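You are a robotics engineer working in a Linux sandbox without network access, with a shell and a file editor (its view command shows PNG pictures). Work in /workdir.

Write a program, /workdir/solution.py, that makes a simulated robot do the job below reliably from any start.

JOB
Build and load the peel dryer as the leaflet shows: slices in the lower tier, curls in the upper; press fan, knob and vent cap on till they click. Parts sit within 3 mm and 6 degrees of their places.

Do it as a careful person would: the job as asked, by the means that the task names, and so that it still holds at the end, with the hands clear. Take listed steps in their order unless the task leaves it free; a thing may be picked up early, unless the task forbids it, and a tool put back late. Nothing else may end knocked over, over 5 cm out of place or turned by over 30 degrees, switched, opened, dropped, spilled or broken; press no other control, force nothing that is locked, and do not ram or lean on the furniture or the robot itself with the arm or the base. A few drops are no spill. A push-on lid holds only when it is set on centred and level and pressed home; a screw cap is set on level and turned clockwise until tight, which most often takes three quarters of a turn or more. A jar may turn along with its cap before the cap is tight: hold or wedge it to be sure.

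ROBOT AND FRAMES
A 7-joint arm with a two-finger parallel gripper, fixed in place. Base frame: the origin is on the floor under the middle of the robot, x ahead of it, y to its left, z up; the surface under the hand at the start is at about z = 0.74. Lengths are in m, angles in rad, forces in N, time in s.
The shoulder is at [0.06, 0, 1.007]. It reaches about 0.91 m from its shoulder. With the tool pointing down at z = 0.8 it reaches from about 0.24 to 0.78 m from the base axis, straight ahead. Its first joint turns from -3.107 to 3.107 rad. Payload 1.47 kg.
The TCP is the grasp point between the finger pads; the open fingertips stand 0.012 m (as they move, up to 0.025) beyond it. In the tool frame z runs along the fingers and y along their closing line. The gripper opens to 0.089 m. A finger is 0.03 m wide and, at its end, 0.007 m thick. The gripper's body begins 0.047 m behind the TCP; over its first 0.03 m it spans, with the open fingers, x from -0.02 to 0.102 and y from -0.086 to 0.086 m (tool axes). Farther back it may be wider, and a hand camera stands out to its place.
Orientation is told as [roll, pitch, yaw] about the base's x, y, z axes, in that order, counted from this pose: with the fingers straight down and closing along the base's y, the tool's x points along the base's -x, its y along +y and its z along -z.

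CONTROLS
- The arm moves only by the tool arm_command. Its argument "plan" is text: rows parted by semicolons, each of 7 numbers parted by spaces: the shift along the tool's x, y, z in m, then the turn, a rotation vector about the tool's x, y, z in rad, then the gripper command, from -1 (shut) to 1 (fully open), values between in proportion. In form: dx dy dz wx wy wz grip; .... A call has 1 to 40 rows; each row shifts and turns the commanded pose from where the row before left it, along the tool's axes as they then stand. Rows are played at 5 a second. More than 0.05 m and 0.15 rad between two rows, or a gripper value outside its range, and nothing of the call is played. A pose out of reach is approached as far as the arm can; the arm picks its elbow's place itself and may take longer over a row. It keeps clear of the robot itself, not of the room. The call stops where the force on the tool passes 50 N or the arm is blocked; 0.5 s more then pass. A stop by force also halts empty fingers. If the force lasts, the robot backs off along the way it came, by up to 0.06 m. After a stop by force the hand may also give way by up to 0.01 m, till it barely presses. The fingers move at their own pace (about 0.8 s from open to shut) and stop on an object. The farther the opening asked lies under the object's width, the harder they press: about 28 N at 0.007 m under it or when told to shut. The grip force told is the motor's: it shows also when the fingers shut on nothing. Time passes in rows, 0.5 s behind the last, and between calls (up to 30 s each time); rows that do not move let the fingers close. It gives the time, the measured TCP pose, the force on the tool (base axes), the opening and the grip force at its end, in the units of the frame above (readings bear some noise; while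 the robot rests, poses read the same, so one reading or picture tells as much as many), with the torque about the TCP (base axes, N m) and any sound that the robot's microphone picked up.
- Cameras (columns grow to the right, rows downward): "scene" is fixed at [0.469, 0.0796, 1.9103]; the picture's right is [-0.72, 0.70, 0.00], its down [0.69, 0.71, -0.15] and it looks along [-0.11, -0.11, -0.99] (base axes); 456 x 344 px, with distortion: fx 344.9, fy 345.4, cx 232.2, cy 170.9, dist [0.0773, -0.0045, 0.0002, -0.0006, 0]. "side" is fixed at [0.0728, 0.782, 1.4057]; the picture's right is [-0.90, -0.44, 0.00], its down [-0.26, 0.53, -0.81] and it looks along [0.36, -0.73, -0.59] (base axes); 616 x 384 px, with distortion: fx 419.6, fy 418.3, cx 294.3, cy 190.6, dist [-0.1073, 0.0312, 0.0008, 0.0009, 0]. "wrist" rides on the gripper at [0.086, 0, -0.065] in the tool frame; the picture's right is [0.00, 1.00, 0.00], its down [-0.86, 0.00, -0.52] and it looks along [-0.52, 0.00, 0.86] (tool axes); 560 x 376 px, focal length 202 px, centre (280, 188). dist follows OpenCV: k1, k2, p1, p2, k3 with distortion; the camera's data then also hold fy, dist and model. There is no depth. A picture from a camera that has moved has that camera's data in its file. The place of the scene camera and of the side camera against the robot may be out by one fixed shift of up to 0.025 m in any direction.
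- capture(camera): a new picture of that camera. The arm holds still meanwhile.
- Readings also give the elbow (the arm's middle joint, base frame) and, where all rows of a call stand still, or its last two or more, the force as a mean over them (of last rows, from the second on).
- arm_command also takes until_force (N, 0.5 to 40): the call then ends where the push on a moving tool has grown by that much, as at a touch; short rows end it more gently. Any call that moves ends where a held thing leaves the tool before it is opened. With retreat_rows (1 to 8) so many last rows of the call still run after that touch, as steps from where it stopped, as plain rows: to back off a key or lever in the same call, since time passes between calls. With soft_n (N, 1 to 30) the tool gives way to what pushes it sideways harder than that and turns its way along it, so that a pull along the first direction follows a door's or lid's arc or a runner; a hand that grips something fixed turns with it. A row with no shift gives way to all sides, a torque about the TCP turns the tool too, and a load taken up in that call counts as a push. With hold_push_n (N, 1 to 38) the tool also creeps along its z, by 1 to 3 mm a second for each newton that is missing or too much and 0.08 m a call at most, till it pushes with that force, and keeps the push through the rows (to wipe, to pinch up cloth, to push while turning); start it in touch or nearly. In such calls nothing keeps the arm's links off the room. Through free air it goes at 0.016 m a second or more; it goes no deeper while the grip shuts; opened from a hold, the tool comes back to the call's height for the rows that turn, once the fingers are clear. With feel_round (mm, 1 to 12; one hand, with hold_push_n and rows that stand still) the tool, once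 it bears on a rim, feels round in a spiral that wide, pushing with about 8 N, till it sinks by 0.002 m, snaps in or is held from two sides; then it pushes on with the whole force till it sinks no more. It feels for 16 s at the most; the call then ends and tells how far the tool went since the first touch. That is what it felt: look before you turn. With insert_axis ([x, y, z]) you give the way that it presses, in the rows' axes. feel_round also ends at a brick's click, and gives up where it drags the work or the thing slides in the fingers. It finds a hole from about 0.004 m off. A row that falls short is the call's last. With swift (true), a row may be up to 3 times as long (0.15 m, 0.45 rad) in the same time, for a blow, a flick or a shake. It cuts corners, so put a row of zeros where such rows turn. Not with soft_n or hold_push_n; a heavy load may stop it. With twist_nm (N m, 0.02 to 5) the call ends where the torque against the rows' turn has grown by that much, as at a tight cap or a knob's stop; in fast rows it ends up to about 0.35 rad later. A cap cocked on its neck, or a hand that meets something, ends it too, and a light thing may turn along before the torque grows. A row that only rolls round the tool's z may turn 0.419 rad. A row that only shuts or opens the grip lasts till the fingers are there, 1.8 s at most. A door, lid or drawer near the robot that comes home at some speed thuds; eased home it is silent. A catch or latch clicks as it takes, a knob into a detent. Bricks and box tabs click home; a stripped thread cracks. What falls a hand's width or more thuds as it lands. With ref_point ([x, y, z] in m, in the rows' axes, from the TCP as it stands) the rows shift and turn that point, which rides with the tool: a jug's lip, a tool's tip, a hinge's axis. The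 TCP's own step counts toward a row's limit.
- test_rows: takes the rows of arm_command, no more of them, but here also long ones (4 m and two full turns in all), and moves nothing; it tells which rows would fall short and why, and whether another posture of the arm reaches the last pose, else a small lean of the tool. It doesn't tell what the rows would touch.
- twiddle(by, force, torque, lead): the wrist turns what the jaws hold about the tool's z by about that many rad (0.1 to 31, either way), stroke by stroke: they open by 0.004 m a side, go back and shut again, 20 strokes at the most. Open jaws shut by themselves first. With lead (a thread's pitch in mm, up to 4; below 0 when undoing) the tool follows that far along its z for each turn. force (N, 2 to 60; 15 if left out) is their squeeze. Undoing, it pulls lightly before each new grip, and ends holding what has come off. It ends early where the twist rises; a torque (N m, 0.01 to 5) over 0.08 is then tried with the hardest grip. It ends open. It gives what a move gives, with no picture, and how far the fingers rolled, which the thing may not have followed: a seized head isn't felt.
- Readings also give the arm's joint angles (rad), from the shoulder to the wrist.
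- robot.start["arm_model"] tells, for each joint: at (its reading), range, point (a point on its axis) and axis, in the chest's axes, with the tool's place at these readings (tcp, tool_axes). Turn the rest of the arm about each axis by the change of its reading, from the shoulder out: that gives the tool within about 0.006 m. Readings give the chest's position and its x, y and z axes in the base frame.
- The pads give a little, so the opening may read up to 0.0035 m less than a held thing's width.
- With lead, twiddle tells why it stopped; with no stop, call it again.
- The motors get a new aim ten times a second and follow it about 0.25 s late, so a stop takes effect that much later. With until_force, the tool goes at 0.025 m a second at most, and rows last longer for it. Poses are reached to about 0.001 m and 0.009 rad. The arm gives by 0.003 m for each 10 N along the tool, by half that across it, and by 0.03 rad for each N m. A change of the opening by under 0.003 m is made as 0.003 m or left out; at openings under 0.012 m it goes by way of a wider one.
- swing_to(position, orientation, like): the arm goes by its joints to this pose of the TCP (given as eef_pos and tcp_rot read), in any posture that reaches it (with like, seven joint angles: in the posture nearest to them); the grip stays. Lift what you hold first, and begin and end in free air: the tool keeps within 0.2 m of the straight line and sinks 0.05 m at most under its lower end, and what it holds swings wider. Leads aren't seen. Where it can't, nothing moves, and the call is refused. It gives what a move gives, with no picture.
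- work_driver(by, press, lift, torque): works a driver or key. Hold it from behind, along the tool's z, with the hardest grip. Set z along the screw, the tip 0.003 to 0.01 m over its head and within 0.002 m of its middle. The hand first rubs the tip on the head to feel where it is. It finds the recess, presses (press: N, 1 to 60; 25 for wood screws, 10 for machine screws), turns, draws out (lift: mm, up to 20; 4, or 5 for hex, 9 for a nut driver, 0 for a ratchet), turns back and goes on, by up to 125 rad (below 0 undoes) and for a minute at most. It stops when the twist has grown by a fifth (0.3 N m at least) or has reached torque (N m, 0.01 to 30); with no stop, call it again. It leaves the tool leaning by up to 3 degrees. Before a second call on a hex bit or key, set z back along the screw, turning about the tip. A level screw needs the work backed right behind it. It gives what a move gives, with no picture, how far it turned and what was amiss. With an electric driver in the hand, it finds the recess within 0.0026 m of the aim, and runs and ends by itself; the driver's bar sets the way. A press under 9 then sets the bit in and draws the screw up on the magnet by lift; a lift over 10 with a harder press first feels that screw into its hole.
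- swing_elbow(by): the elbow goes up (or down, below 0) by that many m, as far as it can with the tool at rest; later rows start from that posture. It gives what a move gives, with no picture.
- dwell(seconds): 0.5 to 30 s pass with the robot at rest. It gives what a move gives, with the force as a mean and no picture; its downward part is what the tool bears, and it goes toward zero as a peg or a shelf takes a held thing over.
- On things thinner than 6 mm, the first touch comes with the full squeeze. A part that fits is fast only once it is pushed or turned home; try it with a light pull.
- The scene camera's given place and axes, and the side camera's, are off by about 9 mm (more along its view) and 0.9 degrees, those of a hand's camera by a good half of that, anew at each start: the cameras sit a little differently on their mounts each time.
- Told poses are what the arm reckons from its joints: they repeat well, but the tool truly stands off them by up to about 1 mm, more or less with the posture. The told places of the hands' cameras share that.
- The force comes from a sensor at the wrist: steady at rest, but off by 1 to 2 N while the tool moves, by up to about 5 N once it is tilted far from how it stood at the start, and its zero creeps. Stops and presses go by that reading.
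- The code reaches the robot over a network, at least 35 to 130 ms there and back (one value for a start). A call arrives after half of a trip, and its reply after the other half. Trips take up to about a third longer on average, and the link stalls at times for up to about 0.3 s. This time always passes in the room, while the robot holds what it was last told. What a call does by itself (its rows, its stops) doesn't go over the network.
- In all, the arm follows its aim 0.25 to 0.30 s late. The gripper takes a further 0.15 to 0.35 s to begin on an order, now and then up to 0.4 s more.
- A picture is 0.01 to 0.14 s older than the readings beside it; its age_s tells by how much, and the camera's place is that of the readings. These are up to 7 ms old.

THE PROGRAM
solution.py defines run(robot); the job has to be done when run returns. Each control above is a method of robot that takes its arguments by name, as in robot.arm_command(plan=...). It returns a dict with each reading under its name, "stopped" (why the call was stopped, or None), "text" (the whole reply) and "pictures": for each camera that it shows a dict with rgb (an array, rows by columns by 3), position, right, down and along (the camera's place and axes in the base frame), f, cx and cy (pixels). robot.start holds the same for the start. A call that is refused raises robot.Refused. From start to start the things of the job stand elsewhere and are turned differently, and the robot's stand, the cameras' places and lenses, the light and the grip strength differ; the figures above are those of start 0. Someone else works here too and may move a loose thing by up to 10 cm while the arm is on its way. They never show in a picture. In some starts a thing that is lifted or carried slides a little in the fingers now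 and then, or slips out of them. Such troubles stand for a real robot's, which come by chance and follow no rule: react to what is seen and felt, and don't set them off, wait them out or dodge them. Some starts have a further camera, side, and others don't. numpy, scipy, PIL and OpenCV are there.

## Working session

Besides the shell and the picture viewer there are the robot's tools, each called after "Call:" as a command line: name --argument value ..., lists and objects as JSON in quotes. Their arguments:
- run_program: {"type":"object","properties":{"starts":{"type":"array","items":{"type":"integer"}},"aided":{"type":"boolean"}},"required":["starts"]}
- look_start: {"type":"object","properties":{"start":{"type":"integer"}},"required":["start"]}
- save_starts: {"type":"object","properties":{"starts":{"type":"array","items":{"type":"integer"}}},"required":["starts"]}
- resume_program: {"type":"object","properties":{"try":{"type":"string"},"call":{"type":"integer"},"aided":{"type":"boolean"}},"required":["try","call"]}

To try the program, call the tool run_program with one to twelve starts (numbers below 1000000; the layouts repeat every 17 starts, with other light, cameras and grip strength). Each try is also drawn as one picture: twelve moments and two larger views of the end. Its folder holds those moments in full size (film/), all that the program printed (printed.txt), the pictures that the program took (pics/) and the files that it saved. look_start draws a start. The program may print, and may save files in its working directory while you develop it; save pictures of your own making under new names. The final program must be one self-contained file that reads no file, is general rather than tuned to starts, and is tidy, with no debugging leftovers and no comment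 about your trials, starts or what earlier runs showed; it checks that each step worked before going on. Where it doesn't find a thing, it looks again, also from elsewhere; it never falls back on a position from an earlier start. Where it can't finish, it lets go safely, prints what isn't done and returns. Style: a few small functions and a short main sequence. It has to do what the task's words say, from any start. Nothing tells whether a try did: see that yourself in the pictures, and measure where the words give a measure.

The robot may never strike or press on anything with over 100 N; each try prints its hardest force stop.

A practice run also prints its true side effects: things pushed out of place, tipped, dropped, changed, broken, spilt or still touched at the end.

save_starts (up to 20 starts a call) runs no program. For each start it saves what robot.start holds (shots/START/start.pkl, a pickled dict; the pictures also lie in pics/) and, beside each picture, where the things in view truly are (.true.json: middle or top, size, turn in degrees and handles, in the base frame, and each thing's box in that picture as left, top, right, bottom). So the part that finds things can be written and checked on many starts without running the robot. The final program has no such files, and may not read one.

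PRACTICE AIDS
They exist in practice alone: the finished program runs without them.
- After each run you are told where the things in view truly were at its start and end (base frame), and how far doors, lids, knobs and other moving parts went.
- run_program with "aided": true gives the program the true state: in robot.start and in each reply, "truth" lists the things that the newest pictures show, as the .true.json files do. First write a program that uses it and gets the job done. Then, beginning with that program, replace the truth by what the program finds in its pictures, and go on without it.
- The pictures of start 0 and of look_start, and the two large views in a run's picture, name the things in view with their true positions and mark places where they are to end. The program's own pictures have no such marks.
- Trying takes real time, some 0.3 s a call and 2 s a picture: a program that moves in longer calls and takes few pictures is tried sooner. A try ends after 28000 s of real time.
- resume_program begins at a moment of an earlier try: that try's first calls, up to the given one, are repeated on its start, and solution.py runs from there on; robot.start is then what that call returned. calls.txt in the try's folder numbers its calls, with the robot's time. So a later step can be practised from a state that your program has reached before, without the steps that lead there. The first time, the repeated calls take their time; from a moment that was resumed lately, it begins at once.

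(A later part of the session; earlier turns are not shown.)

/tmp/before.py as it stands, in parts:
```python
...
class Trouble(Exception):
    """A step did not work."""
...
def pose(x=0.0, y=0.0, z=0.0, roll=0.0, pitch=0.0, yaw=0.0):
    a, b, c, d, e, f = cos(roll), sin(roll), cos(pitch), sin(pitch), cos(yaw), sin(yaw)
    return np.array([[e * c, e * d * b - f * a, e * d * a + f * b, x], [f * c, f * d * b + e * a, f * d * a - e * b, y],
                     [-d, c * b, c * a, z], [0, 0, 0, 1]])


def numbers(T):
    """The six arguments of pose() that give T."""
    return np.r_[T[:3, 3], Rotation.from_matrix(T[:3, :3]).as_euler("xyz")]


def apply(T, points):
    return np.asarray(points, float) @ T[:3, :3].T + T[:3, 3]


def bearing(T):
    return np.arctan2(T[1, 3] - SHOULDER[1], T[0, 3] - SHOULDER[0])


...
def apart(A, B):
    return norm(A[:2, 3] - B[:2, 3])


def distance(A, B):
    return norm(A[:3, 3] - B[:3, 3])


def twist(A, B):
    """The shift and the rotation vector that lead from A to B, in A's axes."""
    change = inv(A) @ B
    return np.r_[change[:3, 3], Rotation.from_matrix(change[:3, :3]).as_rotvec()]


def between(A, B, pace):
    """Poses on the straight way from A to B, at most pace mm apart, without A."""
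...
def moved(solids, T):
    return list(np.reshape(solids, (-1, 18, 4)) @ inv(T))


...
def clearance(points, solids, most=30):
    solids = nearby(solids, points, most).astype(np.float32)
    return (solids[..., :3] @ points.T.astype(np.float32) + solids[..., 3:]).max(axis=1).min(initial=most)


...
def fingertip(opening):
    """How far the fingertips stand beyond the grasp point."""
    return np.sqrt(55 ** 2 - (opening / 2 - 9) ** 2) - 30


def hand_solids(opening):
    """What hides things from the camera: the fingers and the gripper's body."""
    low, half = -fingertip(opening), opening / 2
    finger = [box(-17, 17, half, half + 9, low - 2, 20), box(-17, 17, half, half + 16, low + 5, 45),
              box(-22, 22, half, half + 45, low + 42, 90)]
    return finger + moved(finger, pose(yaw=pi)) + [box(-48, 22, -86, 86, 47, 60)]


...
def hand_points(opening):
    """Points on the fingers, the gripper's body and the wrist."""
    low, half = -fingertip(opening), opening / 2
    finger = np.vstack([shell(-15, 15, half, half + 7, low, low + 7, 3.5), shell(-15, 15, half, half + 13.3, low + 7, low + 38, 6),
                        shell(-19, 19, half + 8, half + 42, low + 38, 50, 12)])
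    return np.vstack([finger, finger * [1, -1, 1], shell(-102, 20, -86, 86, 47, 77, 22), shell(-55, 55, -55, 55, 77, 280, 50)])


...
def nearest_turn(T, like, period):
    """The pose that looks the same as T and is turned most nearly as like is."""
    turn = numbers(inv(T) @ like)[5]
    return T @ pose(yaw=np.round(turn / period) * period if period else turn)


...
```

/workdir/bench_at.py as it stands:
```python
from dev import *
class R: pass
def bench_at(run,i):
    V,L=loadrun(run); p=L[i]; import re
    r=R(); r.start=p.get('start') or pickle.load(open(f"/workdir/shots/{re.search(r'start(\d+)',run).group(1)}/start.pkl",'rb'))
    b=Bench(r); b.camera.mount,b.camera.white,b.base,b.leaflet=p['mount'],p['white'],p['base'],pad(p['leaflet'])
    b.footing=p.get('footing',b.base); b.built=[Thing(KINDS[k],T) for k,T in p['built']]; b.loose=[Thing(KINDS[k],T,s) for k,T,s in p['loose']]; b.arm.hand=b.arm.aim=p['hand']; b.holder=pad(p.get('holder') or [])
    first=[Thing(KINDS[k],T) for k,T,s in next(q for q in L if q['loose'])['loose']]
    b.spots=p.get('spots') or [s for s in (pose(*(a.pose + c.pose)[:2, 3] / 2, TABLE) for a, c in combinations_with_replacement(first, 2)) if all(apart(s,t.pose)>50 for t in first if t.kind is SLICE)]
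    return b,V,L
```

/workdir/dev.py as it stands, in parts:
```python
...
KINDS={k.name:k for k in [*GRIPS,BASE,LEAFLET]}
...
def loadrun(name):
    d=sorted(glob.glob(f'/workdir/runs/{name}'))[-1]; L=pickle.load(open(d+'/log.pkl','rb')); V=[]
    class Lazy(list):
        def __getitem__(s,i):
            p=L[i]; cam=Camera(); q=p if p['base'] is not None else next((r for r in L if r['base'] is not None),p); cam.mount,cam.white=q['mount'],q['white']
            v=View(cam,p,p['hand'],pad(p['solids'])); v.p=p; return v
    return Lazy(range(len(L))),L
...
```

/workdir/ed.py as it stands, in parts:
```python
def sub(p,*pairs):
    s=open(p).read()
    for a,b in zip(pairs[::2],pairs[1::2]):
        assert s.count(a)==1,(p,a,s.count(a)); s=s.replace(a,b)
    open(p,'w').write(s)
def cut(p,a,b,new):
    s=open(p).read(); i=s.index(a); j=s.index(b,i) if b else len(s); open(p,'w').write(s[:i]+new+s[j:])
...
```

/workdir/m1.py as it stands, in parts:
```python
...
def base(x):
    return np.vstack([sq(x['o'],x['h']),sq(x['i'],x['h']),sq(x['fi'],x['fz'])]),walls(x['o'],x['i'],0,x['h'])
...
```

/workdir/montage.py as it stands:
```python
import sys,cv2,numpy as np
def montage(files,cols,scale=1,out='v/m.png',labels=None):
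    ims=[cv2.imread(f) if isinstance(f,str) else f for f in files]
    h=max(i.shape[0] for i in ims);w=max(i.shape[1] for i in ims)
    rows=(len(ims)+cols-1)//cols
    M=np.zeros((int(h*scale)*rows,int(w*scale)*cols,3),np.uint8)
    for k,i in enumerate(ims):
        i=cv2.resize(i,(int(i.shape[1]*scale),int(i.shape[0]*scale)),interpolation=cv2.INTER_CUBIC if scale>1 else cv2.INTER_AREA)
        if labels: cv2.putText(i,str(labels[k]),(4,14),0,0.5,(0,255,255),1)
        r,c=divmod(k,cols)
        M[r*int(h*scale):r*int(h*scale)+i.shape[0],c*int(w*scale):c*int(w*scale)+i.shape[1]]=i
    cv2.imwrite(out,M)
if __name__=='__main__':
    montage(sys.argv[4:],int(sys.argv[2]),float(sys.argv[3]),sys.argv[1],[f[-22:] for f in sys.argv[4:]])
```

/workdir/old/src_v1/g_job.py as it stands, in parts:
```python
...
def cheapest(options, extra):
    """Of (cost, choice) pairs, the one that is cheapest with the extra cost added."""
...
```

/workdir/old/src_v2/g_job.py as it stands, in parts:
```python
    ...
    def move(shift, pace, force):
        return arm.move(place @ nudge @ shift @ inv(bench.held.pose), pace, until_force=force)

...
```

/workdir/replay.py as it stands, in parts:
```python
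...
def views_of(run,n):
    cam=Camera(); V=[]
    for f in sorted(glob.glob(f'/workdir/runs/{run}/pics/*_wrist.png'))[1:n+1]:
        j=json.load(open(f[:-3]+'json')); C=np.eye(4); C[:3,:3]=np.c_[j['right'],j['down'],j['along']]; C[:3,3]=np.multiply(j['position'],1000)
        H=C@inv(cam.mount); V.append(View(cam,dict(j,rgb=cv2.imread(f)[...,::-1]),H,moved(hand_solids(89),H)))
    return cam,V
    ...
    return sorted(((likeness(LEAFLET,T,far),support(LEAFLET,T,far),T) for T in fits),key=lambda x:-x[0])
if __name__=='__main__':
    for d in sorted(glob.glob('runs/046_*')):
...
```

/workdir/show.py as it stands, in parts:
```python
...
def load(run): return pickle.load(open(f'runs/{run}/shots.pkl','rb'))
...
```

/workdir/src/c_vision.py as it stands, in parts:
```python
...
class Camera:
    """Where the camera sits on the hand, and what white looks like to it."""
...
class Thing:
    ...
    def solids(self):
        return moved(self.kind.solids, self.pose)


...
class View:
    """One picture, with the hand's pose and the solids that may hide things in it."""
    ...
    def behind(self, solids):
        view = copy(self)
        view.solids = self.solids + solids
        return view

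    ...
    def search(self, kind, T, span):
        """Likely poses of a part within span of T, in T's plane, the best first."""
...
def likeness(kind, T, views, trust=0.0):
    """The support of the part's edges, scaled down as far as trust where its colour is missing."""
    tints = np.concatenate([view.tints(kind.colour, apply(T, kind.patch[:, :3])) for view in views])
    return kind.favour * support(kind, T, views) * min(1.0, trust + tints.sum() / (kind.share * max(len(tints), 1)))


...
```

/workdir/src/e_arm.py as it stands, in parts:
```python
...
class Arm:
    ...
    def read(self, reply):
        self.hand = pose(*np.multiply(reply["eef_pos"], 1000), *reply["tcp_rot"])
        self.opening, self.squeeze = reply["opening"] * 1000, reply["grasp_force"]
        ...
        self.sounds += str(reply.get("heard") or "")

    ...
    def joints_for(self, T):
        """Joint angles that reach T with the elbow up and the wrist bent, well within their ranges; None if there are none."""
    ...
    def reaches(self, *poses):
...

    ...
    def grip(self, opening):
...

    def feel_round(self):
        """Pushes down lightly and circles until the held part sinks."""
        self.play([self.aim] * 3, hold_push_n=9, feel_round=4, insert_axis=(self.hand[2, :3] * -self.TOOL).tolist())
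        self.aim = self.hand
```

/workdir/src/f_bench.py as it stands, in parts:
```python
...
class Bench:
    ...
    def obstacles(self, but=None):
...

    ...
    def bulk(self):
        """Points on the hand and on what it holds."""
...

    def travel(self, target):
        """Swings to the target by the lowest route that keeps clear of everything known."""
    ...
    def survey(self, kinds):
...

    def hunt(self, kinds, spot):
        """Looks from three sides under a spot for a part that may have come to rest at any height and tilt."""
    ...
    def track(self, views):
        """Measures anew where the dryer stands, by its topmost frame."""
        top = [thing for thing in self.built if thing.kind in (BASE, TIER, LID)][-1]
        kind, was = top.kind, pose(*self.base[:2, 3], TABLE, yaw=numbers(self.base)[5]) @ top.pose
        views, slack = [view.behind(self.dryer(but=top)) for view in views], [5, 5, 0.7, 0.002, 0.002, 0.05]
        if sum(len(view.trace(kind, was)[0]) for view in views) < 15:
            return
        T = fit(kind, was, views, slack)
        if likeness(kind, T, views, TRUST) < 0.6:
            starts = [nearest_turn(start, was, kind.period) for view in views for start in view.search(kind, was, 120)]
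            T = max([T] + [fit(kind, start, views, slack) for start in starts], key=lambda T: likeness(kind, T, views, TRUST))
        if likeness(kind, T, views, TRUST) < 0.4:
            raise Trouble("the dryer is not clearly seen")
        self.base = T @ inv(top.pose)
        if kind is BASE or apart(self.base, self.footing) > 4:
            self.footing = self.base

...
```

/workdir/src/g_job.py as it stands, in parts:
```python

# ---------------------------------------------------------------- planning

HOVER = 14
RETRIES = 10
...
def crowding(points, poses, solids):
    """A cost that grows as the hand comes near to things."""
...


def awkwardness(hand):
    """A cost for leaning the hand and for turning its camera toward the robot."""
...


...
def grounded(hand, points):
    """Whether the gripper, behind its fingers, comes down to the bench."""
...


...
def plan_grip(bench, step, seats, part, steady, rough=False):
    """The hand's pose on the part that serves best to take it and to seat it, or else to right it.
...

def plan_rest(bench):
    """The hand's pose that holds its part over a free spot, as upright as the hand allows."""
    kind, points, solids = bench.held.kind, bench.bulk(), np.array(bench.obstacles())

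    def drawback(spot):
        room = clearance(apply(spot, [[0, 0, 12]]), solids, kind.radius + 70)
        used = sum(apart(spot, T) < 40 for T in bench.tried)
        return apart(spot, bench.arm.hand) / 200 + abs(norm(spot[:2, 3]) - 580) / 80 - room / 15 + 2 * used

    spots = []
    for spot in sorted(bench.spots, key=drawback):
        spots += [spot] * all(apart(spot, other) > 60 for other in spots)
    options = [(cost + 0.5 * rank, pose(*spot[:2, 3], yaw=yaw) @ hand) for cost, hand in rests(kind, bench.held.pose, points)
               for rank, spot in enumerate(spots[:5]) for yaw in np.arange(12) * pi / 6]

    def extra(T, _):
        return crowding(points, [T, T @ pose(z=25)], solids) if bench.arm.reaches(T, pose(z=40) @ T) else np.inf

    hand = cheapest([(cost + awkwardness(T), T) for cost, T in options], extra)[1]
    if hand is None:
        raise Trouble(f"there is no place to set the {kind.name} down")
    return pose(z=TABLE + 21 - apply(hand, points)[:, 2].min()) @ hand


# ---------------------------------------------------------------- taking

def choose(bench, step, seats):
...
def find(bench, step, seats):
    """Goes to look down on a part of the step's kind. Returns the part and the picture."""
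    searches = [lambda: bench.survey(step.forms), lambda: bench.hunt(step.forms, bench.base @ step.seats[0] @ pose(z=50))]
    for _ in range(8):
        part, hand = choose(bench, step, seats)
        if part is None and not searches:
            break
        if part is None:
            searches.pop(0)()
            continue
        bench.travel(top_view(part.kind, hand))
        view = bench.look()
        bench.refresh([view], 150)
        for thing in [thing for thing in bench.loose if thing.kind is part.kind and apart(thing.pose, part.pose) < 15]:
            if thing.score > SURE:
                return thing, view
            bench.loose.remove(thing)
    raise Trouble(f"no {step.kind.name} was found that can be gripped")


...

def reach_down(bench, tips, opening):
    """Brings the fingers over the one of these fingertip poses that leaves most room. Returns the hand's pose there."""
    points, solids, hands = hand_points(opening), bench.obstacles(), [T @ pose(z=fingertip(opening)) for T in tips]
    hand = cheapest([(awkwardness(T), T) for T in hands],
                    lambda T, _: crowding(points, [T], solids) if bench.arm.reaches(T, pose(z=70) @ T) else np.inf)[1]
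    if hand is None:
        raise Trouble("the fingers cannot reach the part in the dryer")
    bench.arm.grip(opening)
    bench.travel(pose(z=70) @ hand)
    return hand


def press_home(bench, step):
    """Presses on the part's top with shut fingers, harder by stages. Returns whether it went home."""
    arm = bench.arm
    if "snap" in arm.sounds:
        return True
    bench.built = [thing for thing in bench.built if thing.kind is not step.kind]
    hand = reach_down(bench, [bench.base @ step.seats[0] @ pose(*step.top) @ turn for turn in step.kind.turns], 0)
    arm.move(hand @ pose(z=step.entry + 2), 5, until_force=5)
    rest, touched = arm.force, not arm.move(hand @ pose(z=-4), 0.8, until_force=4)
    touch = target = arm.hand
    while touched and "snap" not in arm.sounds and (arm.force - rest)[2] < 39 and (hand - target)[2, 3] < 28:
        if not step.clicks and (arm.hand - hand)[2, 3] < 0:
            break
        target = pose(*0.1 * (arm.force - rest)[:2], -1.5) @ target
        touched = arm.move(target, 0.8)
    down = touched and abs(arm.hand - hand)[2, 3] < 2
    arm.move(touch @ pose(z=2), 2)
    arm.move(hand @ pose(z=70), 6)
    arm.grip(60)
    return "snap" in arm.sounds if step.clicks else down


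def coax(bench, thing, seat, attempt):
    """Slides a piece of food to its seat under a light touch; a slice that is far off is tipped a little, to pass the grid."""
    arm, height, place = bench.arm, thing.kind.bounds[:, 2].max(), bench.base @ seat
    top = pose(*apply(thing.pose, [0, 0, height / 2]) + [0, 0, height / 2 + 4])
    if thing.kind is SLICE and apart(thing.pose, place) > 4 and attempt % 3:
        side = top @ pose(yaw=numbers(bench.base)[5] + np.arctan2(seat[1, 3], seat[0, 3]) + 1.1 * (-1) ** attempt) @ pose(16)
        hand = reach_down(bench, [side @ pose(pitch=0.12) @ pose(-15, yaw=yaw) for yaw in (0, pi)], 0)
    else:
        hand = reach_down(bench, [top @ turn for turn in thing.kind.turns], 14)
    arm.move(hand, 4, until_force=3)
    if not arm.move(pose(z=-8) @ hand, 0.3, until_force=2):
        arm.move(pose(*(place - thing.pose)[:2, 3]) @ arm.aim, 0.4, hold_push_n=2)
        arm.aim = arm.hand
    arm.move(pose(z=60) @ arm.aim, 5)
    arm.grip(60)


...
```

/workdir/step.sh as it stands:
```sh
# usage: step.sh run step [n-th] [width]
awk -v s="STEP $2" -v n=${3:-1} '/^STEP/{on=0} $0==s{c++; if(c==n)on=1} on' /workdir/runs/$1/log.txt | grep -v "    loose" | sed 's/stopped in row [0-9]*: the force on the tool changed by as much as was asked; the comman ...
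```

Call:
resume_program --try "047_start192" --call 81 --aided true

```text
start 192: the program ran to its end; ended at 181 s after 2 calls; force stops 0; side effects: dryer filter is still touched; picture: runs/049_start192/film.png
truly, at the start (base frame, m): peel dryer base middle [0.372, 0.326, 0.776], turned -44.0 degrees; air filter middle [0.742, 0.132, 0.775], turned -45.0 degrees; fan guard middle [0.175, 0.373, 0.756], turned -148.0 degrees; drying tier middle [0.066, 0.514, 0.768], turned -44.0 degrees; mandarin slice middle [0.424, 0.161, 0.759], turned -45.0 degrees; mandarin slice middle [0.48, 0.104, 0.759], turned -45.0 degrees; mandarin slice middle [0.537, 0.047, 0.759], turned -45.0 degrees; mandarin slice middle [0.593, -0.009, 0.759], turned -45.0 degrees; drying tier middle [0.307, 0.516, 0.768], turned -44.0 degrees; peel curl middle [0.394, 0.07, 0.755], turned 24.0 degrees; peel curl middle [0.532, 0.166, 0.759], turned 82.0 degrees; peel curl middle [0.601, 0.094, 0.759], turned 128.0 degrees; peel curl middle [0.694, 0.083, 0.759], turned -168.0 degrees; dryer lid middle [0.234, 0.688, 0.759], turned 155.0 degrees; fan middle [0.818, 0.288, 0.75], turned -123.0 degrees; vent cap middle [0.716, 0.282, 0.75], turned -117.0 degrees
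truly, at the end (base frame, m): peel dryer base middle [0.429, 0.35, 0.776], turned -44.0 degrees; air filter middle [0.501, 0.323, 0.82], turned -44.0 degrees; fan guard middle [0.175, 0.373, 0.756], turned -148.0 degrees; drying tier middle [0.066, 0.514, 0.768], turned -44.0 degrees; mandarin slice middle [0.424, 0.161, 0.759], turned -45.0 degrees; mandarin slice middle [0.48, 0.104, 0.759], turned -45.0 degrees; mandarin slice middle [0.537, 0.047, 0.759], turned -45.0 degrees; mandarin slice middle [0.593, -0.009, 0.759], turned -45.0 degrees; drying tier middle [0.307, 0.516, 0.768], turned -44.0 degrees; peel curl middle [0.394, 0.07, 0.755], turned 24.0 degrees; peel curl middle [0.532, 0.166, 0.759], turned 82.0 degrees; peel curl middle [0.601, 0.094, 0.759], turned 128.0 degrees; peel curl middle [0.694, 0.083, 0.759], turned -168.0 degrees; dryer lid middle [0.234, 0.688, 0.759], turned 155.0 degrees; fan middle [0.818, 0.288, 0.75], turned -123.0 degrees; vent cap middle [0.716, 0.282, 0.75], turned -117.0 degrees
[0.4999, 0.3218, 0.8641] [0.0, 0.004, -2.337] 0.008 28.0
{'name': 'peel dryer base', 'centre': [0.429, 0.35, 0.776], 'size': [0.156, 0.188, 0.072], 'yaw': -44.0, 'tilt': 0, 'foot_top_z': [0.74, 0.812]}
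{'name': 'air filter', 'centre': [0.501, 0.323, 0.82], 'size': [0.008, 0.05, 0.054], 'yaw': -44.0, 'tilt': 1, 'foot_top_z': [0.793, 0.847]}
```

Call:
resume_program --try "047_start192" --call 331 --aided true

```text
start 192: the program ran to its end; ended at 694 s after 2 calls; force stops 1, the hardest at 51 N; side effects: none; picture: runs/050_start192/film.png
truly, at the start (base frame, m): peel dryer base middle [0.372, 0.326, 0.776], turned -44.0 degrees; air filter middle [0.742, 0.132, 0.775], turned -45.0 degrees; fan guard middle [0.175, 0.373, 0.756], turned -148.0 degrees; drying tier middle [0.066, 0.514, 0.768], turned -44.0 degrees; mandarin slice middle [0.424, 0.161, 0.759], turned -45.0 degrees; mandarin slice middle [0.48, 0.104, 0.759], turned -45.0 degrees; mandarin slice middle [0.537, 0.047, 0.759], turned -45.0 degrees; mandarin slice middle [0.593, -0.009, 0.759], turned -45.0 degrees; drying tier middle [0.307, 0.516, 0.768], turned -44.0 degrees; peel curl middle [0.394, 0.07, 0.755], turned 24.0 degrees; peel curl middle [0.532, 0.166, 0.759], turned 82.0 degrees; peel curl middle [0.601, 0.094, 0.759], turned 128.0 degrees; peel curl middle [0.694, 0.083, 0.759], turned -168.0 degrees; dryer lid middle [0.234, 0.688, 0.759], turned 155.0 degrees; fan middle [0.818, 0.288, 0.75], turned -123.0 degrees; vent cap middle [0.716, 0.282, 0.75], turned -117.0 degrees
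truly, at the end (base frame, m): peel dryer base middle [0.429, 0.35, 0.776], turned -44.0 degrees; air filter middle [0.493, 0.32, 0.805], turned -45.0 degrees; fan guard middle [0.175, 0.373, 0.756], turned -148.0 degrees; drying tier middle [0.066, 0.514, 0.768], turned -44.0 degrees; mandarin slice middle [0.424, 0.161, 0.759], turned -45.0 degrees; mandarin slice middle [0.48, 0.104, 0.759], turned -45.0 degrees; mandarin slice middle [0.537, 0.047, 0.759], turned -45.0 degrees; mandarin slice middle [0.593, -0.009, 0.759], turned -45.0 degrees; drying tier middle [0.307, 0.516, 0.768], turned -44.0 degrees; peel curl middle [0.394, 0.07, 0.755], turned 24.0 degrees; peel curl middle [0.532, 0.166, 0.759], turned 82.0 degrees; peel curl middle [0.601, 0.094, 0.759], turned 128.0 degrees; peel curl middle [0.694, 0.083, 0.759], turned -168.0 degrees; dryer lid middle [0.234, 0.688, 0.759], turned 155.0 degrees; fan middle [0.818, 0.288, 0.75], turned -123.0 degrees; vent cap middle [0.716, 0.282, 0.75], turned -117.0 degrees
[0.4893, 0.3104, 0.8643] [-0.002, 0.002, -2.391] 0.0 22.8
{'name': 'peel dryer base', 'centre': [0.429, 0.35, 0.776], 'size': [0.156, 0.188, 0.072], 'yaw': -44.0, 'tilt': 0, 'foot_top_z': [0.74, 0.812]}
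{'name': 'air filter', 'centre': [0.493, 0.32, 0.805], 'size': [0.008, 0.05, 0.054], 'yaw': -45.0, 'tilt': 8, 'foot_top_z': [0.777, 0.833]}
```

```bash
cd /workdir && cat > t20.py <<'E'
from bench_at import *
import json
b,V,L=bench_at('048_start192',12)
def told(f):
    j=json.load(open(f[:-3]+'json')); C=np.eye(4); C[:3,:3]=np.c_[j['right'],j['down'],j['along']]; C[:3,3]=np.multiply(j['position'],1000); return j,C
fs=sorted(glob.glob('runs/048_start192/pics/*_wrist.png'))[1:]
from scipy.optimize import least_squares
Cs=[told(f)[1] for f in fs[:14]]; Hs=[p['hand'] for p in L[:14]]
r=least_squares(lambda x: np.concatenate([twist(pose(*x[:3])@H@Camera().mount@pose(*x[3:]),C)*[1,1,1,200,200,200] for H,C in zip(Hs,Cs)]),np.zeros(9))
print(r.x.round(3),np.abs(r.fun).max())
x=r.x; fs=sorted(glob.glob('runs/047_start192/pics/*_wrist.png'))[1:]
def view(k,opening=8):
    j,C=told(fs[k]); H=inv(pose(*x[:3]))@C@inv(Camera().mount@pose(*x[3:]))
    near=hand_solids(opening)+(moved(FILTER.solids,L[12]['held'][1]) if opening==8 else [])
    return View(b.camera,dict(j,rgb=cv2.imread(fs[k])[...,::-1]),H,moved(near,H))
true=pose(429,350,TABLE,yaw=radians(-44))@pose(-8,24)
def rep(s,vs): print(s,(numbers(inv(true)@b.base)*[1,1,1,57.3,57.3,57.3]).round(1),round(likeness(BASE,b.base,vs,TRUST),2))
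if __name__=='__main__':
  for ks in ([19],[20],[20,21],[22],[22,23],[63],[63,64]):
    vs=[view(k) for k in ks]; b.track(vs); rep(ks,vs)
    T=fit(BASE,true,vs,[5, 5, 0.7, 0.002, 0.002, 0.05]); print('     from truth',(numbers(inv(true)@T)*[1,1,1,57.3,57.3,57.3]).round(1),round(likeness(BASE,T,vs,TRUST),2))
E
python t20.py
```

```text
[-0.434  0.64  -0.33   0.023  0.219 -0.249  0.    -0.001 -0.   ] 0.3825528604718329
[19] [-0.2 -1.1 -0.2  0.   0.  -0. ] 0.85
     from truth [-0.2 -1.1 -0.2  0.   0.  -0. ] 0.85
[20] [-0.1 -0.9 -0.3 -0.   0.   0.1] 0.88
     from truth [-0.1 -0.9 -0.3 -0.   0.   0.1] 0.88
[20, 21] [-0.1 -0.9 -0.1 -0.   0.   0.1] 0.91
     from truth [-0.1 -0.9 -0.1 -0.   0.   0.1] 0.91
[22] [ 0.  -0.7 -0.3  0.   0.   0. ] 0.86
     from truth [ 0.  -0.7 -0.3  0.   0.   0. ] 0.86
[22, 23] [ 0.  -0.8 -0.3 -0.   0.   0.1] 0.89
     from truth [ 0.  -0.8 -0.3 -0.   0.   0.1] 0.89
[63] [ 1.1 -1.2 -0.1  0.   0.  -2.9] 0.68
     from truth [ 1.1 -1.2 -0.1  0.  -0.  -2.9] 0.68
[63, 64] [ 1.  -1.3 -0.1 -0.   0.  -2.9] 0.66
     from truth [ 1.  -1.3 -0.1 -0.   0.  -2.8] 0.66
```

```bash
cd /workdir && cat > t21.py <<'E'
from t20 import *
for k in (19,20,21,22,23,63,64,65,66,67,68,73,74):
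    v=view(k); print(k,(numbers(inv(true@pose(78.7,0,6))@v.hand)*[1,1,1,57.3,57.3,57.3]).round(1))
base0=b.base
rng=np.random.default_rng(0)
for t in range(8):
    b.base=base0@pose(*rng.normal(0,.6,2)); out=[]
    for ks in ([19],[20],[20,21]):
        vs=[view(k) for k in ks]; b.track(vs); out.append(((numbers(inv(true)@b.base)[:2]).round(1).tolist(),round(likeness(BASE,b.base,vs,TRUST),2)))
    print(out)
for dx,dy in ((0,6),(0,-6),(6,0),(-6,0),(6,6)):
  for ks in ([19],[20],[20,21],[63,64]):
    vs=[view(k) for k in ks]; T=fit(BASE,true@pose(dx,dy),vs,[5, 5, 0.7, 0.002, 0.002, 0.05]); print(dx,dy,ks,(numbers(inv(true)@T)*[1,1,1,57.3,57.3,57.3]).round(1),round(likeness(BASE,T,vs,TRUST),2))
E
python t21.py
```

```text
[-0.434  0.64  -0.33   0.023  0.219 -0.249  0.    -0.001 -0.   ] 0.3825528604718329
19 [-23.9 -86.4 154.5  -0.    0.3 -89.8]
20 [  0.  -25.3 153.7  -0.    0.2 -89.9]
21 [ -0.4   5.2 118.4  -0.    0.2 -89.9]
22 [ -0.7 -25.3 154.8   0.1   0.2 -89.8]
23 [ -0.7   4.4 118.8   0.1   0.2 -89.8]
63 [ -1.5 -40.8 154.7  -0.   -0.  -92.8]
64 [ -0.1 -10.6 118.7  -0.1  -0.1 -93.1]
65 [ -1.1 -40.6 154.1  -0.2  -0.1 -93. ]
66 [ -0.2 -10.8 118.3  -0.2  -0.1 -93. ]
67 [ -1.4 -40.7 154.6  -0.2   0.1 -93.1]
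68 [  0.1 -10.3 118.6  -0.2   0.1 -93.1]
73 [ -1.5 -41.1 154.3   0.1  -0.2 -93.1]
74 [ -0.3 -10.6 118.4  -0.3   0.1 -93. ]
[([-0.2, 4.8], np.float64(0.72)), ([-0.2, 4.7], np.float64(0.69)), ([-0.2, 4.7], np.float64(0.68))]
[([-0.2, 4.8], np.float64(0.72)), ([-0.2, 4.7], np.float64(0.69)), ([-0.2, 4.7], np.float64(0.68))]
[([-0.2, -1.1], np.float64(0.85)), ([-0.1, -0.9], np.float64(0.88)), ([-0.1, -0.9], np.float64(0.91))]
[([-0.2, 4.8], np.float64(0.72)), ([-0.2, 4.7], np.float64(0.69)), ([-0.2, 4.7], np.float64(0.68))]
[([-0.2, 4.8], np.float64(0.72)), ([-0.2, 4.7], np.float64(0.69)), ([-0.2, 4.7], np.float64(0.68))]
[([-0.2, 4.8], np.float64(0.72)), ([-0.2, 4.7], np.float64(0.69)), ([-0.2, 4.7], np.float64(0.68))]
[([-0.2, 4.8], np.float64(0.72)), ([-0.2, 4.7], np.float64(0.69)), ([-0.2, 4.7], np.float64(0.68))]
[([-0.2, 4.8], np.float64(0.72)), ([-0.2, 4.7], np.float64(0.69)), ([-0.2, 4.7], np.float64(0.68))]
0 6 [19] [-0.2  4.8 -0.2 -0.   0.   0. ] 0.72
0 6 [20] [-0.2  4.7 -0.4 -0.   0.   0. ] 0.69
0 6 [20, 21] [-0.2  4.7 -0.3 -0.   0.   0. ] 0.68
0 6 [63, 64] [ 1.3  5.9  0.8 -0.   0.  -0.8] 0.29
0 -6 [19] [-0.2 -7.2 -0.2  0.   0.  -0.1] 0.6
0 -6 [20] [-0.3 -6.7 -0.5  0.   0.1  0. ] 0.7
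0 -6 [20, 21] [-0.3 -6.8 -0.3 -0.   0.   0. ] 0.67
0 -6 [63, 64] [ 0.5 -7.2 -0.2 -0.   0.  -2.9] 0.86
6 0 [19] [ 7.1 -0.5  1.4 -0.  -0.   0. ] 0.58
6 0 [20] [ 5.8 -0.8 -0.4 -0.  -0.   0.2] 0.61
6 0 [20, 21] [ 5.8 -0.9 -0.1 -0.  -0.   0.1] 0.65
6 0 [63, 64] [ 5.  -0.6  1.5 -0.   0.   0.1] 0.32
-6 0 [19] [-5.9 -1.   0.2  0.  -0.   0. ] 0.55
-6 0 [20] [-5.8 -0.8 -0.2 -0.  -0.   0.1] 0.63
-6 0 [20, 21] [-5.9 -0.8 -0.   0.   0.   0.1] 0.66
-6 0 [63, 64] [-5.9 -0.5  0.2  0.  -0.  -1.3] 0.33
6 6 [19] [ 7.   5.4  1.3 -0.  -0.   0.1] 0.48
6 6 [20] [ 5.6  4.7 -0.6 -0.   0.   0. ] 0.49
6 6 [20, 21] [ 5.6  4.7 -0.4 -0.   0.   0.1] 0.48
6 6 [63, 64] [ 5.5  6.   1.5 -0.   0.1  0.5] 0.24
```

```bash
cd /workdir && cat > t22.py <<'E'
from dev import *
import sys,re,gc
rows=[]
for d in sorted(glob.glob('runs/044_*'))[:12]+sorted(glob.glob('runs/042_*'))[:5]:
    V,L=loadrun(d[5:]); lines=open(d+'/log.txt').read().split('\n'); pics=[]; out=[]; prev_track=-9
    for l in lines:
        m=re.match(r'\s+pic (\d+)',l)
        if m: pics.append(int(m[1]))
        if l.startswith('    track') and pics[-1]+1<len(L):
            i=pics[-1]; p=L[i]
            first = p['held'] is not None and not (prev_track==i-1 and distance(L[i-1]['hand'],p['hand'])<90 and p['hand'][2,3]<L[i-1]['hand'][2,3]-5)
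            prev_track=i
            built=[Thing(KINDS[k],T) for k,T in p['built']]; base=L[i+1]['base']
            top=[t for t in built if t.kind in (BASE,TIER,LID)][-1]
            vs=[V[k].behind(moved([s for t in built if t is not top for s in t.solids()],base) if len(built)>1 else []) for k in ([i] if first else [i-1,i])]
            k=top.kind; T=base@top.pose; l0=likeness(k,T,vs,TRUST)
            alt=[fit(k,T@pose(x,y),vs,[5, 5, 0.7, 0.002, 0.002, 0.05]) for x,y in ((6,0),(-6,0),(0,6),(0,-6))]
            l1=max([likeness(k,A,vs,TRUST) for A in alt if apart(A,T)>2],default=0)
            rows.append((d[-3:],i,k.name,p['held'] and p['held'][0],len(vs),l0,l1))
    del V,L; gc.collect()
pickle.dump(rows,open('t22.pkl','wb'))
for k in ('base','tier','lid'):
    r=np.array([x[5:] for x in rows if x[2]==k]); print(k,len(r),'own',np.percentile(r[:,0],[0,2,10,50,90]).round(2),'margin',np.percentile(r[:,0]-r[:,1],[0,2,10,50]).round(2))
for x in sorted(rows,key=lambda x:x[5]-x[6])[:12]: print(x[:5],round(x[5],2),round(x[6],2))
E
timeout 560 python t22.py
```

```text
base 194 own [0.64 0.65 0.69 0.79 0.85] margin [0.01 0.03 0.05 0.15]
tier 535 own [0.5  0.55 0.67 0.77 0.85] margin [0.02 0.07 0.1  0.2 ]
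lid 31 own [0.53 0.57 0.72 0.78 0.84] margin [0.06 0.1  0.2  0.28]
('147', 24, 'base', 'guard', 1) 0.71 0.7
('160', 112, 'tier', 'lid', 2) 0.57 0.55
('160', 111, 'tier', 'lid', 1) 0.57 0.55
('167', 29, 'base', None, 2) 0.66 0.63
('148', 24, 'base', 'guard', 1) 0.74 0.71
('160', 32, 'base', None, 2) 0.66 0.63
('170', 29, 'base', None, 2) 0.68 0.65
('159', 29, 'base', None, 2) 0.66 0.63
('163', 100, 'tier', 'lid', 2) 0.6 0.56
('162', 36, 'base', None, 2) 0.68 0.64
('166', 29, 'base', None, 2) 0.64 0.61
('147', 29, 'base', None, 2) 0.64 0.6
```

```bash
cd /workdir && cat ed.py && cat > e1.py <<'E'
from ed import *
sub(F,'''        T = fit(kind, was, views, slack)
        if likeness(kind, T, views, TRUST) < 0.6:
            starts = [nearest_turn(start, was, kind.period) for view in views for start in view.search(kind, was, 120)]
            T = max([T] + [fit(kind, start, views, slack) for start in starts], key=lambda T: likeness(kind, T, views, TRUST))
''','''
        def best(T, starts):
            fits = [fit(kind, start, views, slack) for start in starts]
            return max([T] + [F for F in fits if apart(F, T) > 2], key=lambda F: likeness(kind, F, views, TRUST) + 0.04 * (apart(F, was) < 3))

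        T = fit(kind, was, views, slack)
        if likeness(kind, T, views, TRUST) < 0.6:
            T = best(T, [nearest_turn(start, was, kind.period) for view in views for start in view.search(kind, was, 120)])
        # The rim's inner edge may have been taken for its outer one.
        for x, y in ((6, 0), (0, 6)):
            T = best(T, [T @ pose(x, y), T @ pose(-x, -y)])
''')
E
python e1.py && python t21.py | sed -n '15,22p'; ls runs | grep -E 'start(189|150|172|155|138|121|104|2)$'
```

```text
def sub(p,*pairs):
    s=open(p).read()
    for a,b in zip(pairs[::2],pairs[1::2]):
        assert s.count(a)==1,(p,a,s.count(a)); s=s.replace(a,b)
    open(p,'w').write(s)
def cut(p,a,b,new):
    s=open(p).read(); i=s.index(a); j=s.index(b,i) if b else len(s); open(p,'w').write(s[:i]+new+s[j:])
A,B,C,D,E,F,G=['/workdir/src/'+n+'.py' for n in 'a_geo b_kinds c_vision d_world e_arm f_bench g_job'.split()]
[([-0.3, -1.2], np.float64(0.85)), ([-0.1, -0.9], np.float64(0.88)), ([-0.1, -0.9], np.float64(0.91))]
[([-0.3, -1.2], np.float64(0.85)), ([-0.1, -0.9], np.float64(0.88)), ([-0.1, -0.9], np.float64(0.91))]
[([-0.2, -1.1], np.float64(0.85)), ([-0.1, -0.9], np.float64(0.88)), ([-0.1, -0.9], np.float64(0.91))]
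[([-0.3, -1.2], np.float64(0.85)), ([-0.1, -0.9], np.float64(0.88)), ([-0.1, -0.9], np.float64(0.91))]
[([-0.3, -1.2], np.float64(0.85)), ([-0.1, -0.9], np.float64(0.88)), ([-0.1, -0.9], np.float64(0.91))]
[([-0.3, -1.2], np.float64(0.85)), ([-0.1, -0.9], np.float64(0.88)), ([-0.1, -0.9], np.float64(0.91))]
[([-0.3, -1.2], np.float64(0.85)), ([-0.1, -0.9], np.float64(0.88)), ([-0.1, -0.9], np.float64(0.91))]
[([-0.3, -1.2], np.float64(0.85)), ([-0.1, -0.9], np.float64(0.88)), ([-0.1, -0.9], np.float64(0.91))]
011_start2
021_start2
028_start2
029_start104
030_start104
031_start121
035_start138
042_start150
042_start155
043_start150
046_start172
047_start189
```

```bash
cd /workdir && cat > e2.py <<'E'
from ed import *
sub(F,'''            fits = [fit(kind, start, views, slack) for start in starts]
            return max([T] + [F for F in fits if apart(F, T) > 2], key=lambda F: likeness(kind, F, views, TRUST) + 0.04 * (apart(F, was) < 3))
''','''            fits = [T] + [fit(kind, start, views, slack) for start in starts]
            return max(fits, key=lambda F: likeness(kind, F, views, TRUST) + 0.04 * (F is T))
''')
E
python e2.py && python t21.py | sed -n '15,17p'; sh step.sh 042_start155 cap | head -8 | cut -c1-200; cat > t23.py <<'E'
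from bench_at import *
import re
txt=open('runs/042_start155/log.txt').read(); i=int(re.search(r'pic (\d+)',txt[txt.index('STEP cap'):])[1])
b,V,L=bench_at('042_start155',i)
cap=[t for t in b.loose if t.kind is CAP][0]; print(numbers(cap.pose)); step=STEPS[-1]
if __name__=='__main__':
  leaf=b.leaflet
  for name,lf in (('with',leaf),('without',[])):
    b.leaflet=lf
    for x,y in ((863,-241),(843,-241),(823,-241),(803,-241),(783,-241),(863,-271),(843,-271),(823,-271),(863,-300)):
        cap.pose=pose(x,y,TABLE); t=time.time()
        try: r=(numbers(plan_grip(b,step,step.seats,cap,0,rough=True))*[1,1,1,57.3,57.3,57.3]).round()
        except Trouble as e: r=None
        print(name,x,y,r,round(time.time()-t,1))
E
python t23.py
```

```text
[([-0.3, -1.2], np.float64(0.85)), ([-0.1, -0.9], np.float64(0.88)), ([-0.1, -0.9], np.float64(0.91))]
[([-0.3, -1.2], np.float64(0.85)), ([-0.1, -0.9], np.float64(0.88)), ([-0.1, -0.9], np.float64(0.91))]
[([-0.2, -1.1], np.float64(0.85)), ([-0.1, -0.9], np.float64(0.88)), ([-0.1, -0.9], np.float64(0.91))]
STEP cap
  take call 564
    grip plan [-1.1,9.4,37.2,-20.9,-24.1,8.9] part [779.9,-275.6,747.3,19.0,5.6,2.4] cpu 1.5
    pic 102 call 567 t 1003.1 [778.1,-279.2,944.2,0.2,-20.0,2.4]
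      grip 54 -> 54.3 0.0
    grip plan [1.7,0.4,38.8,-0.0,-20.0,15.0] part [782.0,-280.7,739.8,0.0,0.0,0.0] cpu 0.9
    pic 103 call 571 t 1008.1 [769.1,-284.0,821.0,0.2,-20.2,14.9]
    grip plan [1.7,0.4,38.8,0.0,-20.0,15.0] part [782.0,-280.6,740.3,0.0,0.0,0.0] cpu 0.3
[ 779.88764488 -275.61171556  747.34939782    0.33159153    0.09702752    0.04116342]
with 863 -241 None 1.3
with 843 -241 [ 830. -249.  776.    0.   62. -150.] 1.4
with 823 -241 [ 810. -249.  778.    0.   62. -150.] 1.4
with 803 -241 [ 797. -245.  779.    0.   44. -150.] 1.3
with 783 -241 [ 783. -241.  779.   -0.  -27.   30.] 1.0
with 863 -271 [ 848. -275.  776.    0.   62. -165.] 1.3
with 843 -271 [ 828. -275.  776.    0.   62. -165.] 1.3
with 823 -271 [ 819. -272.  779.    0.  -35.   15.] 1.2
with 863 -300 [ 856. -300.  779.    0.   44.  180.] 1.0
without 863 -241 [ 859. -241.  779.    0.  -35.    0.] 1.0
without 843 -241 [ 841. -241.  779.    0.   30.  165.] 0.8
without 823 -241 [ 823. -241.  779.   -0.  -27.   15.] 0.8
without 803 -241 [ 805. -241.  779.    0.   20.  165.] 0.6
without 783 -241 [ 785. -241.  779.    0.   20.  165.] 0.6
without 863 -271 [ 859. -270.  779.    0.   37.  165.] 0.9
without 843 -271 [ 841. -271.  779.    0.   30.  165.] 0.8
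without 823 -271 [ 823. -271.  779.    0.  -27.  -45.] 0.8
without 863 -300 [ 856. -300.  779.    0.   44.  180.] 1.0
```

```bash
cd /workdir && cat > e3.py <<'E'
from ed import *
cut(G,'def plan_rest(bench):','    options = [(cost + 0.5 * rank','''def by_merit(bench, kind, spots):
    """Spots for a part, the best first: roomy, near, easy to reach and not tried before."""
    solids = np.array(bench.obstacles())

    def drawback(spot):
        room = clearance(apply(spot, [[0, 0, 12]]), solids, kind.radius + 70)
        used = sum(apart(spot, T) < 40 for T in bench.tried)
        return apart(spot, bench.arm.hand) / 200 + abs(norm(spot[:2, 3]) - 580) / 80 - room / 15 + 2 * used

    return sorted(spots, key=drawback)


def plan_rest(bench):
    """The hand's pose that holds its part over a free spot, as upright as the hand allows."""
    kind, points, solids, spots = bench.held.kind, bench.bulk(), np.array(bench.obstacles()), []
    for spot in by_merit(bench, kind, bench.spots):
        spots += [spot] * all(apart(spot, other) > 60 for other in spots)
''')
cut(G,'def reach_down(','def press_home(','')
cut(G,'def coax(','\n\n# ------','')
sub(G,'''# ---------------------------------------------------------------- taking
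''','''# ---------------------------------------------------------------- sliding

def reach_down(bench, tips, opening, shift=pose()):
    """Brings the fingers over the one of these fingertip poses that leaves most room, also when shifted. Returns the hand's pose."""
    points, solids, hands = hand_points(opening), np.array(bench.obstacles()), [T @ pose(z=fingertip(opening)) for T in tips]

    def extra(T, _):
        way = [T, shift @ T, pose(z=70) @ T, pose(z=60) @ shift @ T]
        return crowding(points, way, solids) if bench.arm.reaches(*way) else np.inf

    hand = cheapest([(awkwardness(T), T) for T in hands], extra)[1]
    if hand is None:
        raise Trouble("the fingers cannot reach the part")
    bench.arm.grip(opening)
    bench.travel(pose(z=70) @ hand)
    return hand


def slide(bench, tips, opening, shift):
    """Sets the fingers lightly on a part, in one of these fingertip poses, and draws it along by the shift."""
    arm, hand = bench.arm, reach_down(bench, tips, opening, shift)
    arm.move(hand, 4, until_force=3)
    if not arm.move(pose(z=-8) @ hand, 0.3, until_force=2):
        arm.move(shift @ arm.aim, max(0.4, apart(shift, pose()) / 39), hold_push_n=2, insert_axis=arm.downward())
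        arm.aim = arm.hand
    arm.move(pose(z=60) @ arm.aim, 5)
    arm.grip(60)


def coax(bench, thing, seat, attempt):
    """Slides a piece of food to its seat; a slice that is far off is tipped a little, to pass the grid."""
    height, place = thing.kind.bounds[:, 2].max(), bench.base @ seat
    top, shift = pose(*apply(thing.pose, [0, 0, height / 2]) + [0, 0, height / 2 + 4]), pose(*(place - thing.pose)[:2, 3])
    if thing.kind is SLICE and apart(thing.pose, place) > 4 and attempt % 3:
        side = top @ pose(yaw=numbers(bench.base)[5] + np.arctan2(seat[1, 3], seat[0, 3]) + 1.1 * (-1) ** attempt) @ pose(16)
        slide(bench, [side @ pose(pitch=0.12) @ pose(-15, yaw=yaw) for yaw in (0, pi)], 0, shift)
    else:
        slide(bench, [top @ turn for turn in thing.kind.turns], 14, shift)


def draw_out(bench, step):
    """Slides a part that cannot be gripped where it lies some way toward a free spot, and looks for it there."""
    parts = [thing for thing in bench.loose if thing.kind in step.forms and thing.score > SURE and thing.pose[2, 3] < TABLE + 20]
    for part in parts[:1]:
        bench.loose.remove(part)
        points, solids = apply(part.pose, part.kind.bounds), np.array(bench.obstacles())
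        at = pose(*points[:, :2].mean(axis=0), TABLE)
        ends = [at + (spot - at) * min(1, 60 / apart(spot, at)) for spot in bench.spots if apart(spot, at) > 30]
        tips = [at @ pose(z=points[:, 2].max() + 4 - TABLE, pitch=lean, yaw=yaw) @ pose(-7 if quarter % 2 else -15, yaw=quarter * pi / 2)
                for lean, yaw, quarter in product((0.1, 0.3, 0.5, 0.7, 0.9), np.arange(12) * pi / 6, range(4))]
        for end in by_merit(bench, part.kind, ends):
            if all(clearance(apply(T, points), solids) > -2 for T in between(pose(), end @ inv(at), 10)):
                slide(bench, tips, 0, end @ inv(at))
                return bench.hunt(step.forms, pose(z=30) @ end)
    return None


# ---------------------------------------------------------------- taking
''',
'''    searches = [lambda: bench.survey(step.forms), lambda: bench.hunt(step.forms, bench.base @ step.seats[0] @ pose(z=50))]
''','''    searches = [lambda: bench.survey(step.forms), lambda: bench.hunt(step.forms, bench.base @ step.seats[0] @ pose(z=50)),
                lambda: draw_out(bench, step)]
''')
sub(E,'''    def feel_round(self):''','''    def downward(self):
        """The way down, in the tool's axes."""
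        return (self.hand[2, :3] * -self.TOOL).tolist()

    def feel_round(self):''','insert_axis=(self.hand[2, :3] * -self.TOOL).tolist())','insert_axis=self.downward())')
E
cp -r src old/src_v11b; python e3.py && grep -n -B4 -A3 'checking$' src/g_job.py && awk 'length>135{print FILENAME": "FNR" "length}' src/*.py; cat > t24.py <<'E'
from t23 import *
import t23, dev
class Stop(Exception): pass
def trav(T): print('travel to',(numbers(T)*[1,1,1,57.3,57.3,57.3]).round(),b.arm.joints_for(T).round(2)); raise Stop
b.travel=trav; b.arm.grip=lambda o:None
o=dev.slide
def sl(b,tips,op,shift): print('shift',shift[:2,3].round(),end=' '); o(b,tips,op,shift)
dev.slide=sl
for x,y in ((863,-241),(880,-230),(900,-241),(900,-300),(863,-215),(710,0),(700,60)):
    b.loose=[Thing(CAP,pose(x,y,TABLE),.8)]; t=time.time(); print(x,y,end=': ')
    try: print(draw_out(b,step))
    except Stop: pass
    except Trouble as e: print(e)
print(numbers(b.base))
E
python t24.py
```

```text
404-
405-
406-
407-
408:# ---------------------------------------------------------------- checking
409-
410-def look_over(bench, step):
411-    """Pictures of the step's seats from two spots; the dryer's place is measured anew in them."""
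src/g_job.py: 188 137
[ 779.88764488 -275.61171556  747.34939782    0.33159153    0.09702752    0.04116342]
863 -241: shift [-52. -30.] the fingers cannot reach the part
880 -230: shift [-52. -30.] the fingers cannot reach the part
900 -241: shift [-54. -27.] the fingers cannot reach the part
900 -300: shift [-58.  15.] the fingers cannot reach the part
863 -215: shift [-49. -35.] travel to [ 851. -222.  852.  -52.    0.  120.] [-0.41  1.19  0.    0.79  1.02  0.83  0.04]
710 0: shift [-33. -50.] the fingers cannot reach the part
700 60: shift [-23. -56.] the fingers cannot reach the part
[553.58910402  12.21494767 740.07003675   0.00051803   0.0000003   -1.61192477]
```

```bash
cd /workdir && cat > t25.py <<'E'
from t23 import *
pts=hand_points(0); b.loose=[]; solids=np.array(b.obstacles())
at=pose(863,-241,TABLE+22); shift=pose(-52,-30)
print(len(solids), numbers(inv(np.eye(4)))); 
for lean,yaw,q in product((0.3,0.5,0.7,0.9,1.1),np.arange(24)*pi/12,range(4)):
    T=at@pose(pitch=lean,yaw=yaw)@pose(-7 if q%2 else -15,yaw=q*pi/2)@pose(z=25)
    way=[T, shift @ T, pose(z=70) @ T, pose(z=60) @ shift @ T]
    c=[round(float(clearance(apply(W,pts),solids))) for W in way]
    if min(c)>-3 and abs(yaw-pi)<1.2: print(lean,round(np.degrees(yaw)),q,c,[int(b.arm.reaches(W)) for W in way])
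E
python t25.py
```

```text
[ 779.88764488 -275.61171556  747.34939782    0.33159153    0.09702752    0.04116342]
44 [0. 0. 0. 0. 0. 0.]
0.5 195 3 [-2, 26, 9, 30] [0, 1, 0, 1]
0.5 210 3 [2, 30, 12, 30] [0, 0, 0, 0]
0.5 225 2 [-1, 30, 14, 30] [0, 0, 0, 0]
0.5 225 3 [6, 30, 5, 30] [0, 0, 0, 0]
0.5 240 2 [11, 30, 21, 30] [0, 0, 0, 0]
0.5 240 3 [2, 30, 2, 30] [0, 0, 0, 0]
0.7 195 3 [3, 30, 27, 30] [1, 1, 1, 1]
0.7 210 3 [13, 30, 23, 30] [0, 1, 0, 1]
0.7 225 2 [7, 30, 21, 30] [0, 0, 0, 0]
0.7 225 3 [21, 30, 21, 30] [0, 0, 0, 0]
0.7 240 1 [-1, 30, 19, 30] [0, 0, 0, 0]
0.7 240 2 [25, 28, 30, 30] [0, 0, 0, 0]
0.7 240 3 [21, 30, 21, 30] [0, 0, 0, 0]
0.9 195 3 [9, 30, 30, 30] [1, 1, 1, 1]
0.9 210 2 [3, 30, 20, 30] [0, 1, 0, 1]
0.9 210 3 [24, 30, 30, 30] [0, 1, 0, 1]
0.9 225 0 [3, 30, 25, 30] [0, 0, 0, 0]
0.9 225 1 [7, 30, 25, 30] [0, 0, 0, 0]
0.9 225 2 [14, 30, 28, 30] [0, 0, 0, 0]
0.9 225 3 [30, 30, 30, 30] [0, 0, 0, 0]
0.9 240 0 [15, 30, 27, 30] [0, 0, 0, 0]
0.9 240 1 [19, 29, 30, 30] [0, 0, 0, 0]
0.9 240 2 [30, 26, 30, 30] [0, 0, 0, 0]
0.9 240 3 [30, 30, 30, 30] [0, 0, 0, 0]
1.1 180 3 [1, 30, 30, 30] [1, 1, 1, 1]
1.1 195 3 [18, 30, 30, 30] [1, 1, 1, 1]
1.1 210 0 [6, 30, 25, 30] [0, 1, 1, 1]
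1.1 210 1 [6, 30, 30, 30] [0, 0, 0, 0]
1.1 210 2 [6, 30, 25, 30] [0, 1, 1, 1]
1.1 210 3 [30, 30, 30, 30] [0, 1, 1, 1]
1.1 225 0 [20, 30, 30, 30] [0, 0, 0, 0]
1.1 225 1 [22, 30, 30, 30] [0, 0, 0, 0]
1.1 225 2 [24, 30, 30, 30] [0, 0, 0, 0]
1.1 225 3 [30, 30, 30, 30] [0, 0, 0, 0]
1.1 240 0 [28, 30, 30, 30] [0, 0, 0, 0]
1.1 240 1 [30, 30, 30, 30] [0, 0, 0, 0]
1.1 240 2 [30, 30, 30, 30] [0, 0, 0, 0]
1.1 240 3 [30, 30, 30, 30] [0, 0, 0, 0]
```

```bash
cd /workdir && cat > e4.py <<'E'
from ed import *
sub(G,'''        tips = [at @ pose(z=points[:, 2].max() + 4 - TABLE, pitch=lean, yaw=yaw) @ pose(-7 if quarter % 2 else -15, yaw=quarter * pi / 2)
                for lean, yaw, quarter in product((0.1, 0.3, 0.5, 0.7, 0.9), np.arange(12) * pi / 6, range(4))]
''','''        top = at @ pose(z=points[:, 2].max() + 4 - TABLE, yaw=bearing(at))
        tips = [top @ pose(pitch=lean, yaw=yaw) @ pose(-7 if quarter % 2 else -15, yaw=quarter * pi / 2)
                for lean, yaw, quarter in product(np.arange(0.1, 1.2, 0.15), np.arange(24) * pi / 12, range(4))]
''','if bench.arm.reaches(*way) else np.inf\n\n    hand = cheapest([(awkwardness(T), T) for T in hands]','if not grounded(T, points) and bench.arm.reaches(*way) else np.inf\n\n    hand = cheapest([(awkwardness(T), T) for T in hands]',
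'\n\n\n\n# ---------------------------------------------------------------- checking','\n\n# ---------------------------------------------------------------- checking')
E
python e4.py; python t24.py; grep -n -B4 -A1 'checking$' src/g_job.py; awk 'length>135{print FILENAME": "FNR" "length}' src/*.py
```

```text
[ 779.88764488 -275.61171556  747.34939782    0.33159153    0.09702752    0.04116342]
863 -241: shift [-52. -30.] travel to [ 853. -243.  855.  -40.    0.  103.] [-0.36  1.15  0.    0.82  0.63  0.66  0.57]
880 -230: shift [-52. -30.] the fingers cannot reach the part
900 -241: shift [-54. -27.] the fingers cannot reach the part
900 -300: shift [-58.  15.] the fingers cannot reach the part
863 -215: shift [-49. -35.] the fingers cannot reach the part
710 0: shift [-33. -50.] the fingers cannot reach the part
700 60: shift [-23. -56.] the fingers cannot reach the part
[553.58910402  12.21494767 740.07003675   0.00051803   0.0000003   -1.61192477]
403-    arm.grip(60)
404-    return "snap" in arm.sounds if step.clicks else down
405-
406-
407:# ---------------------------------------------------------------- checking
408-
```

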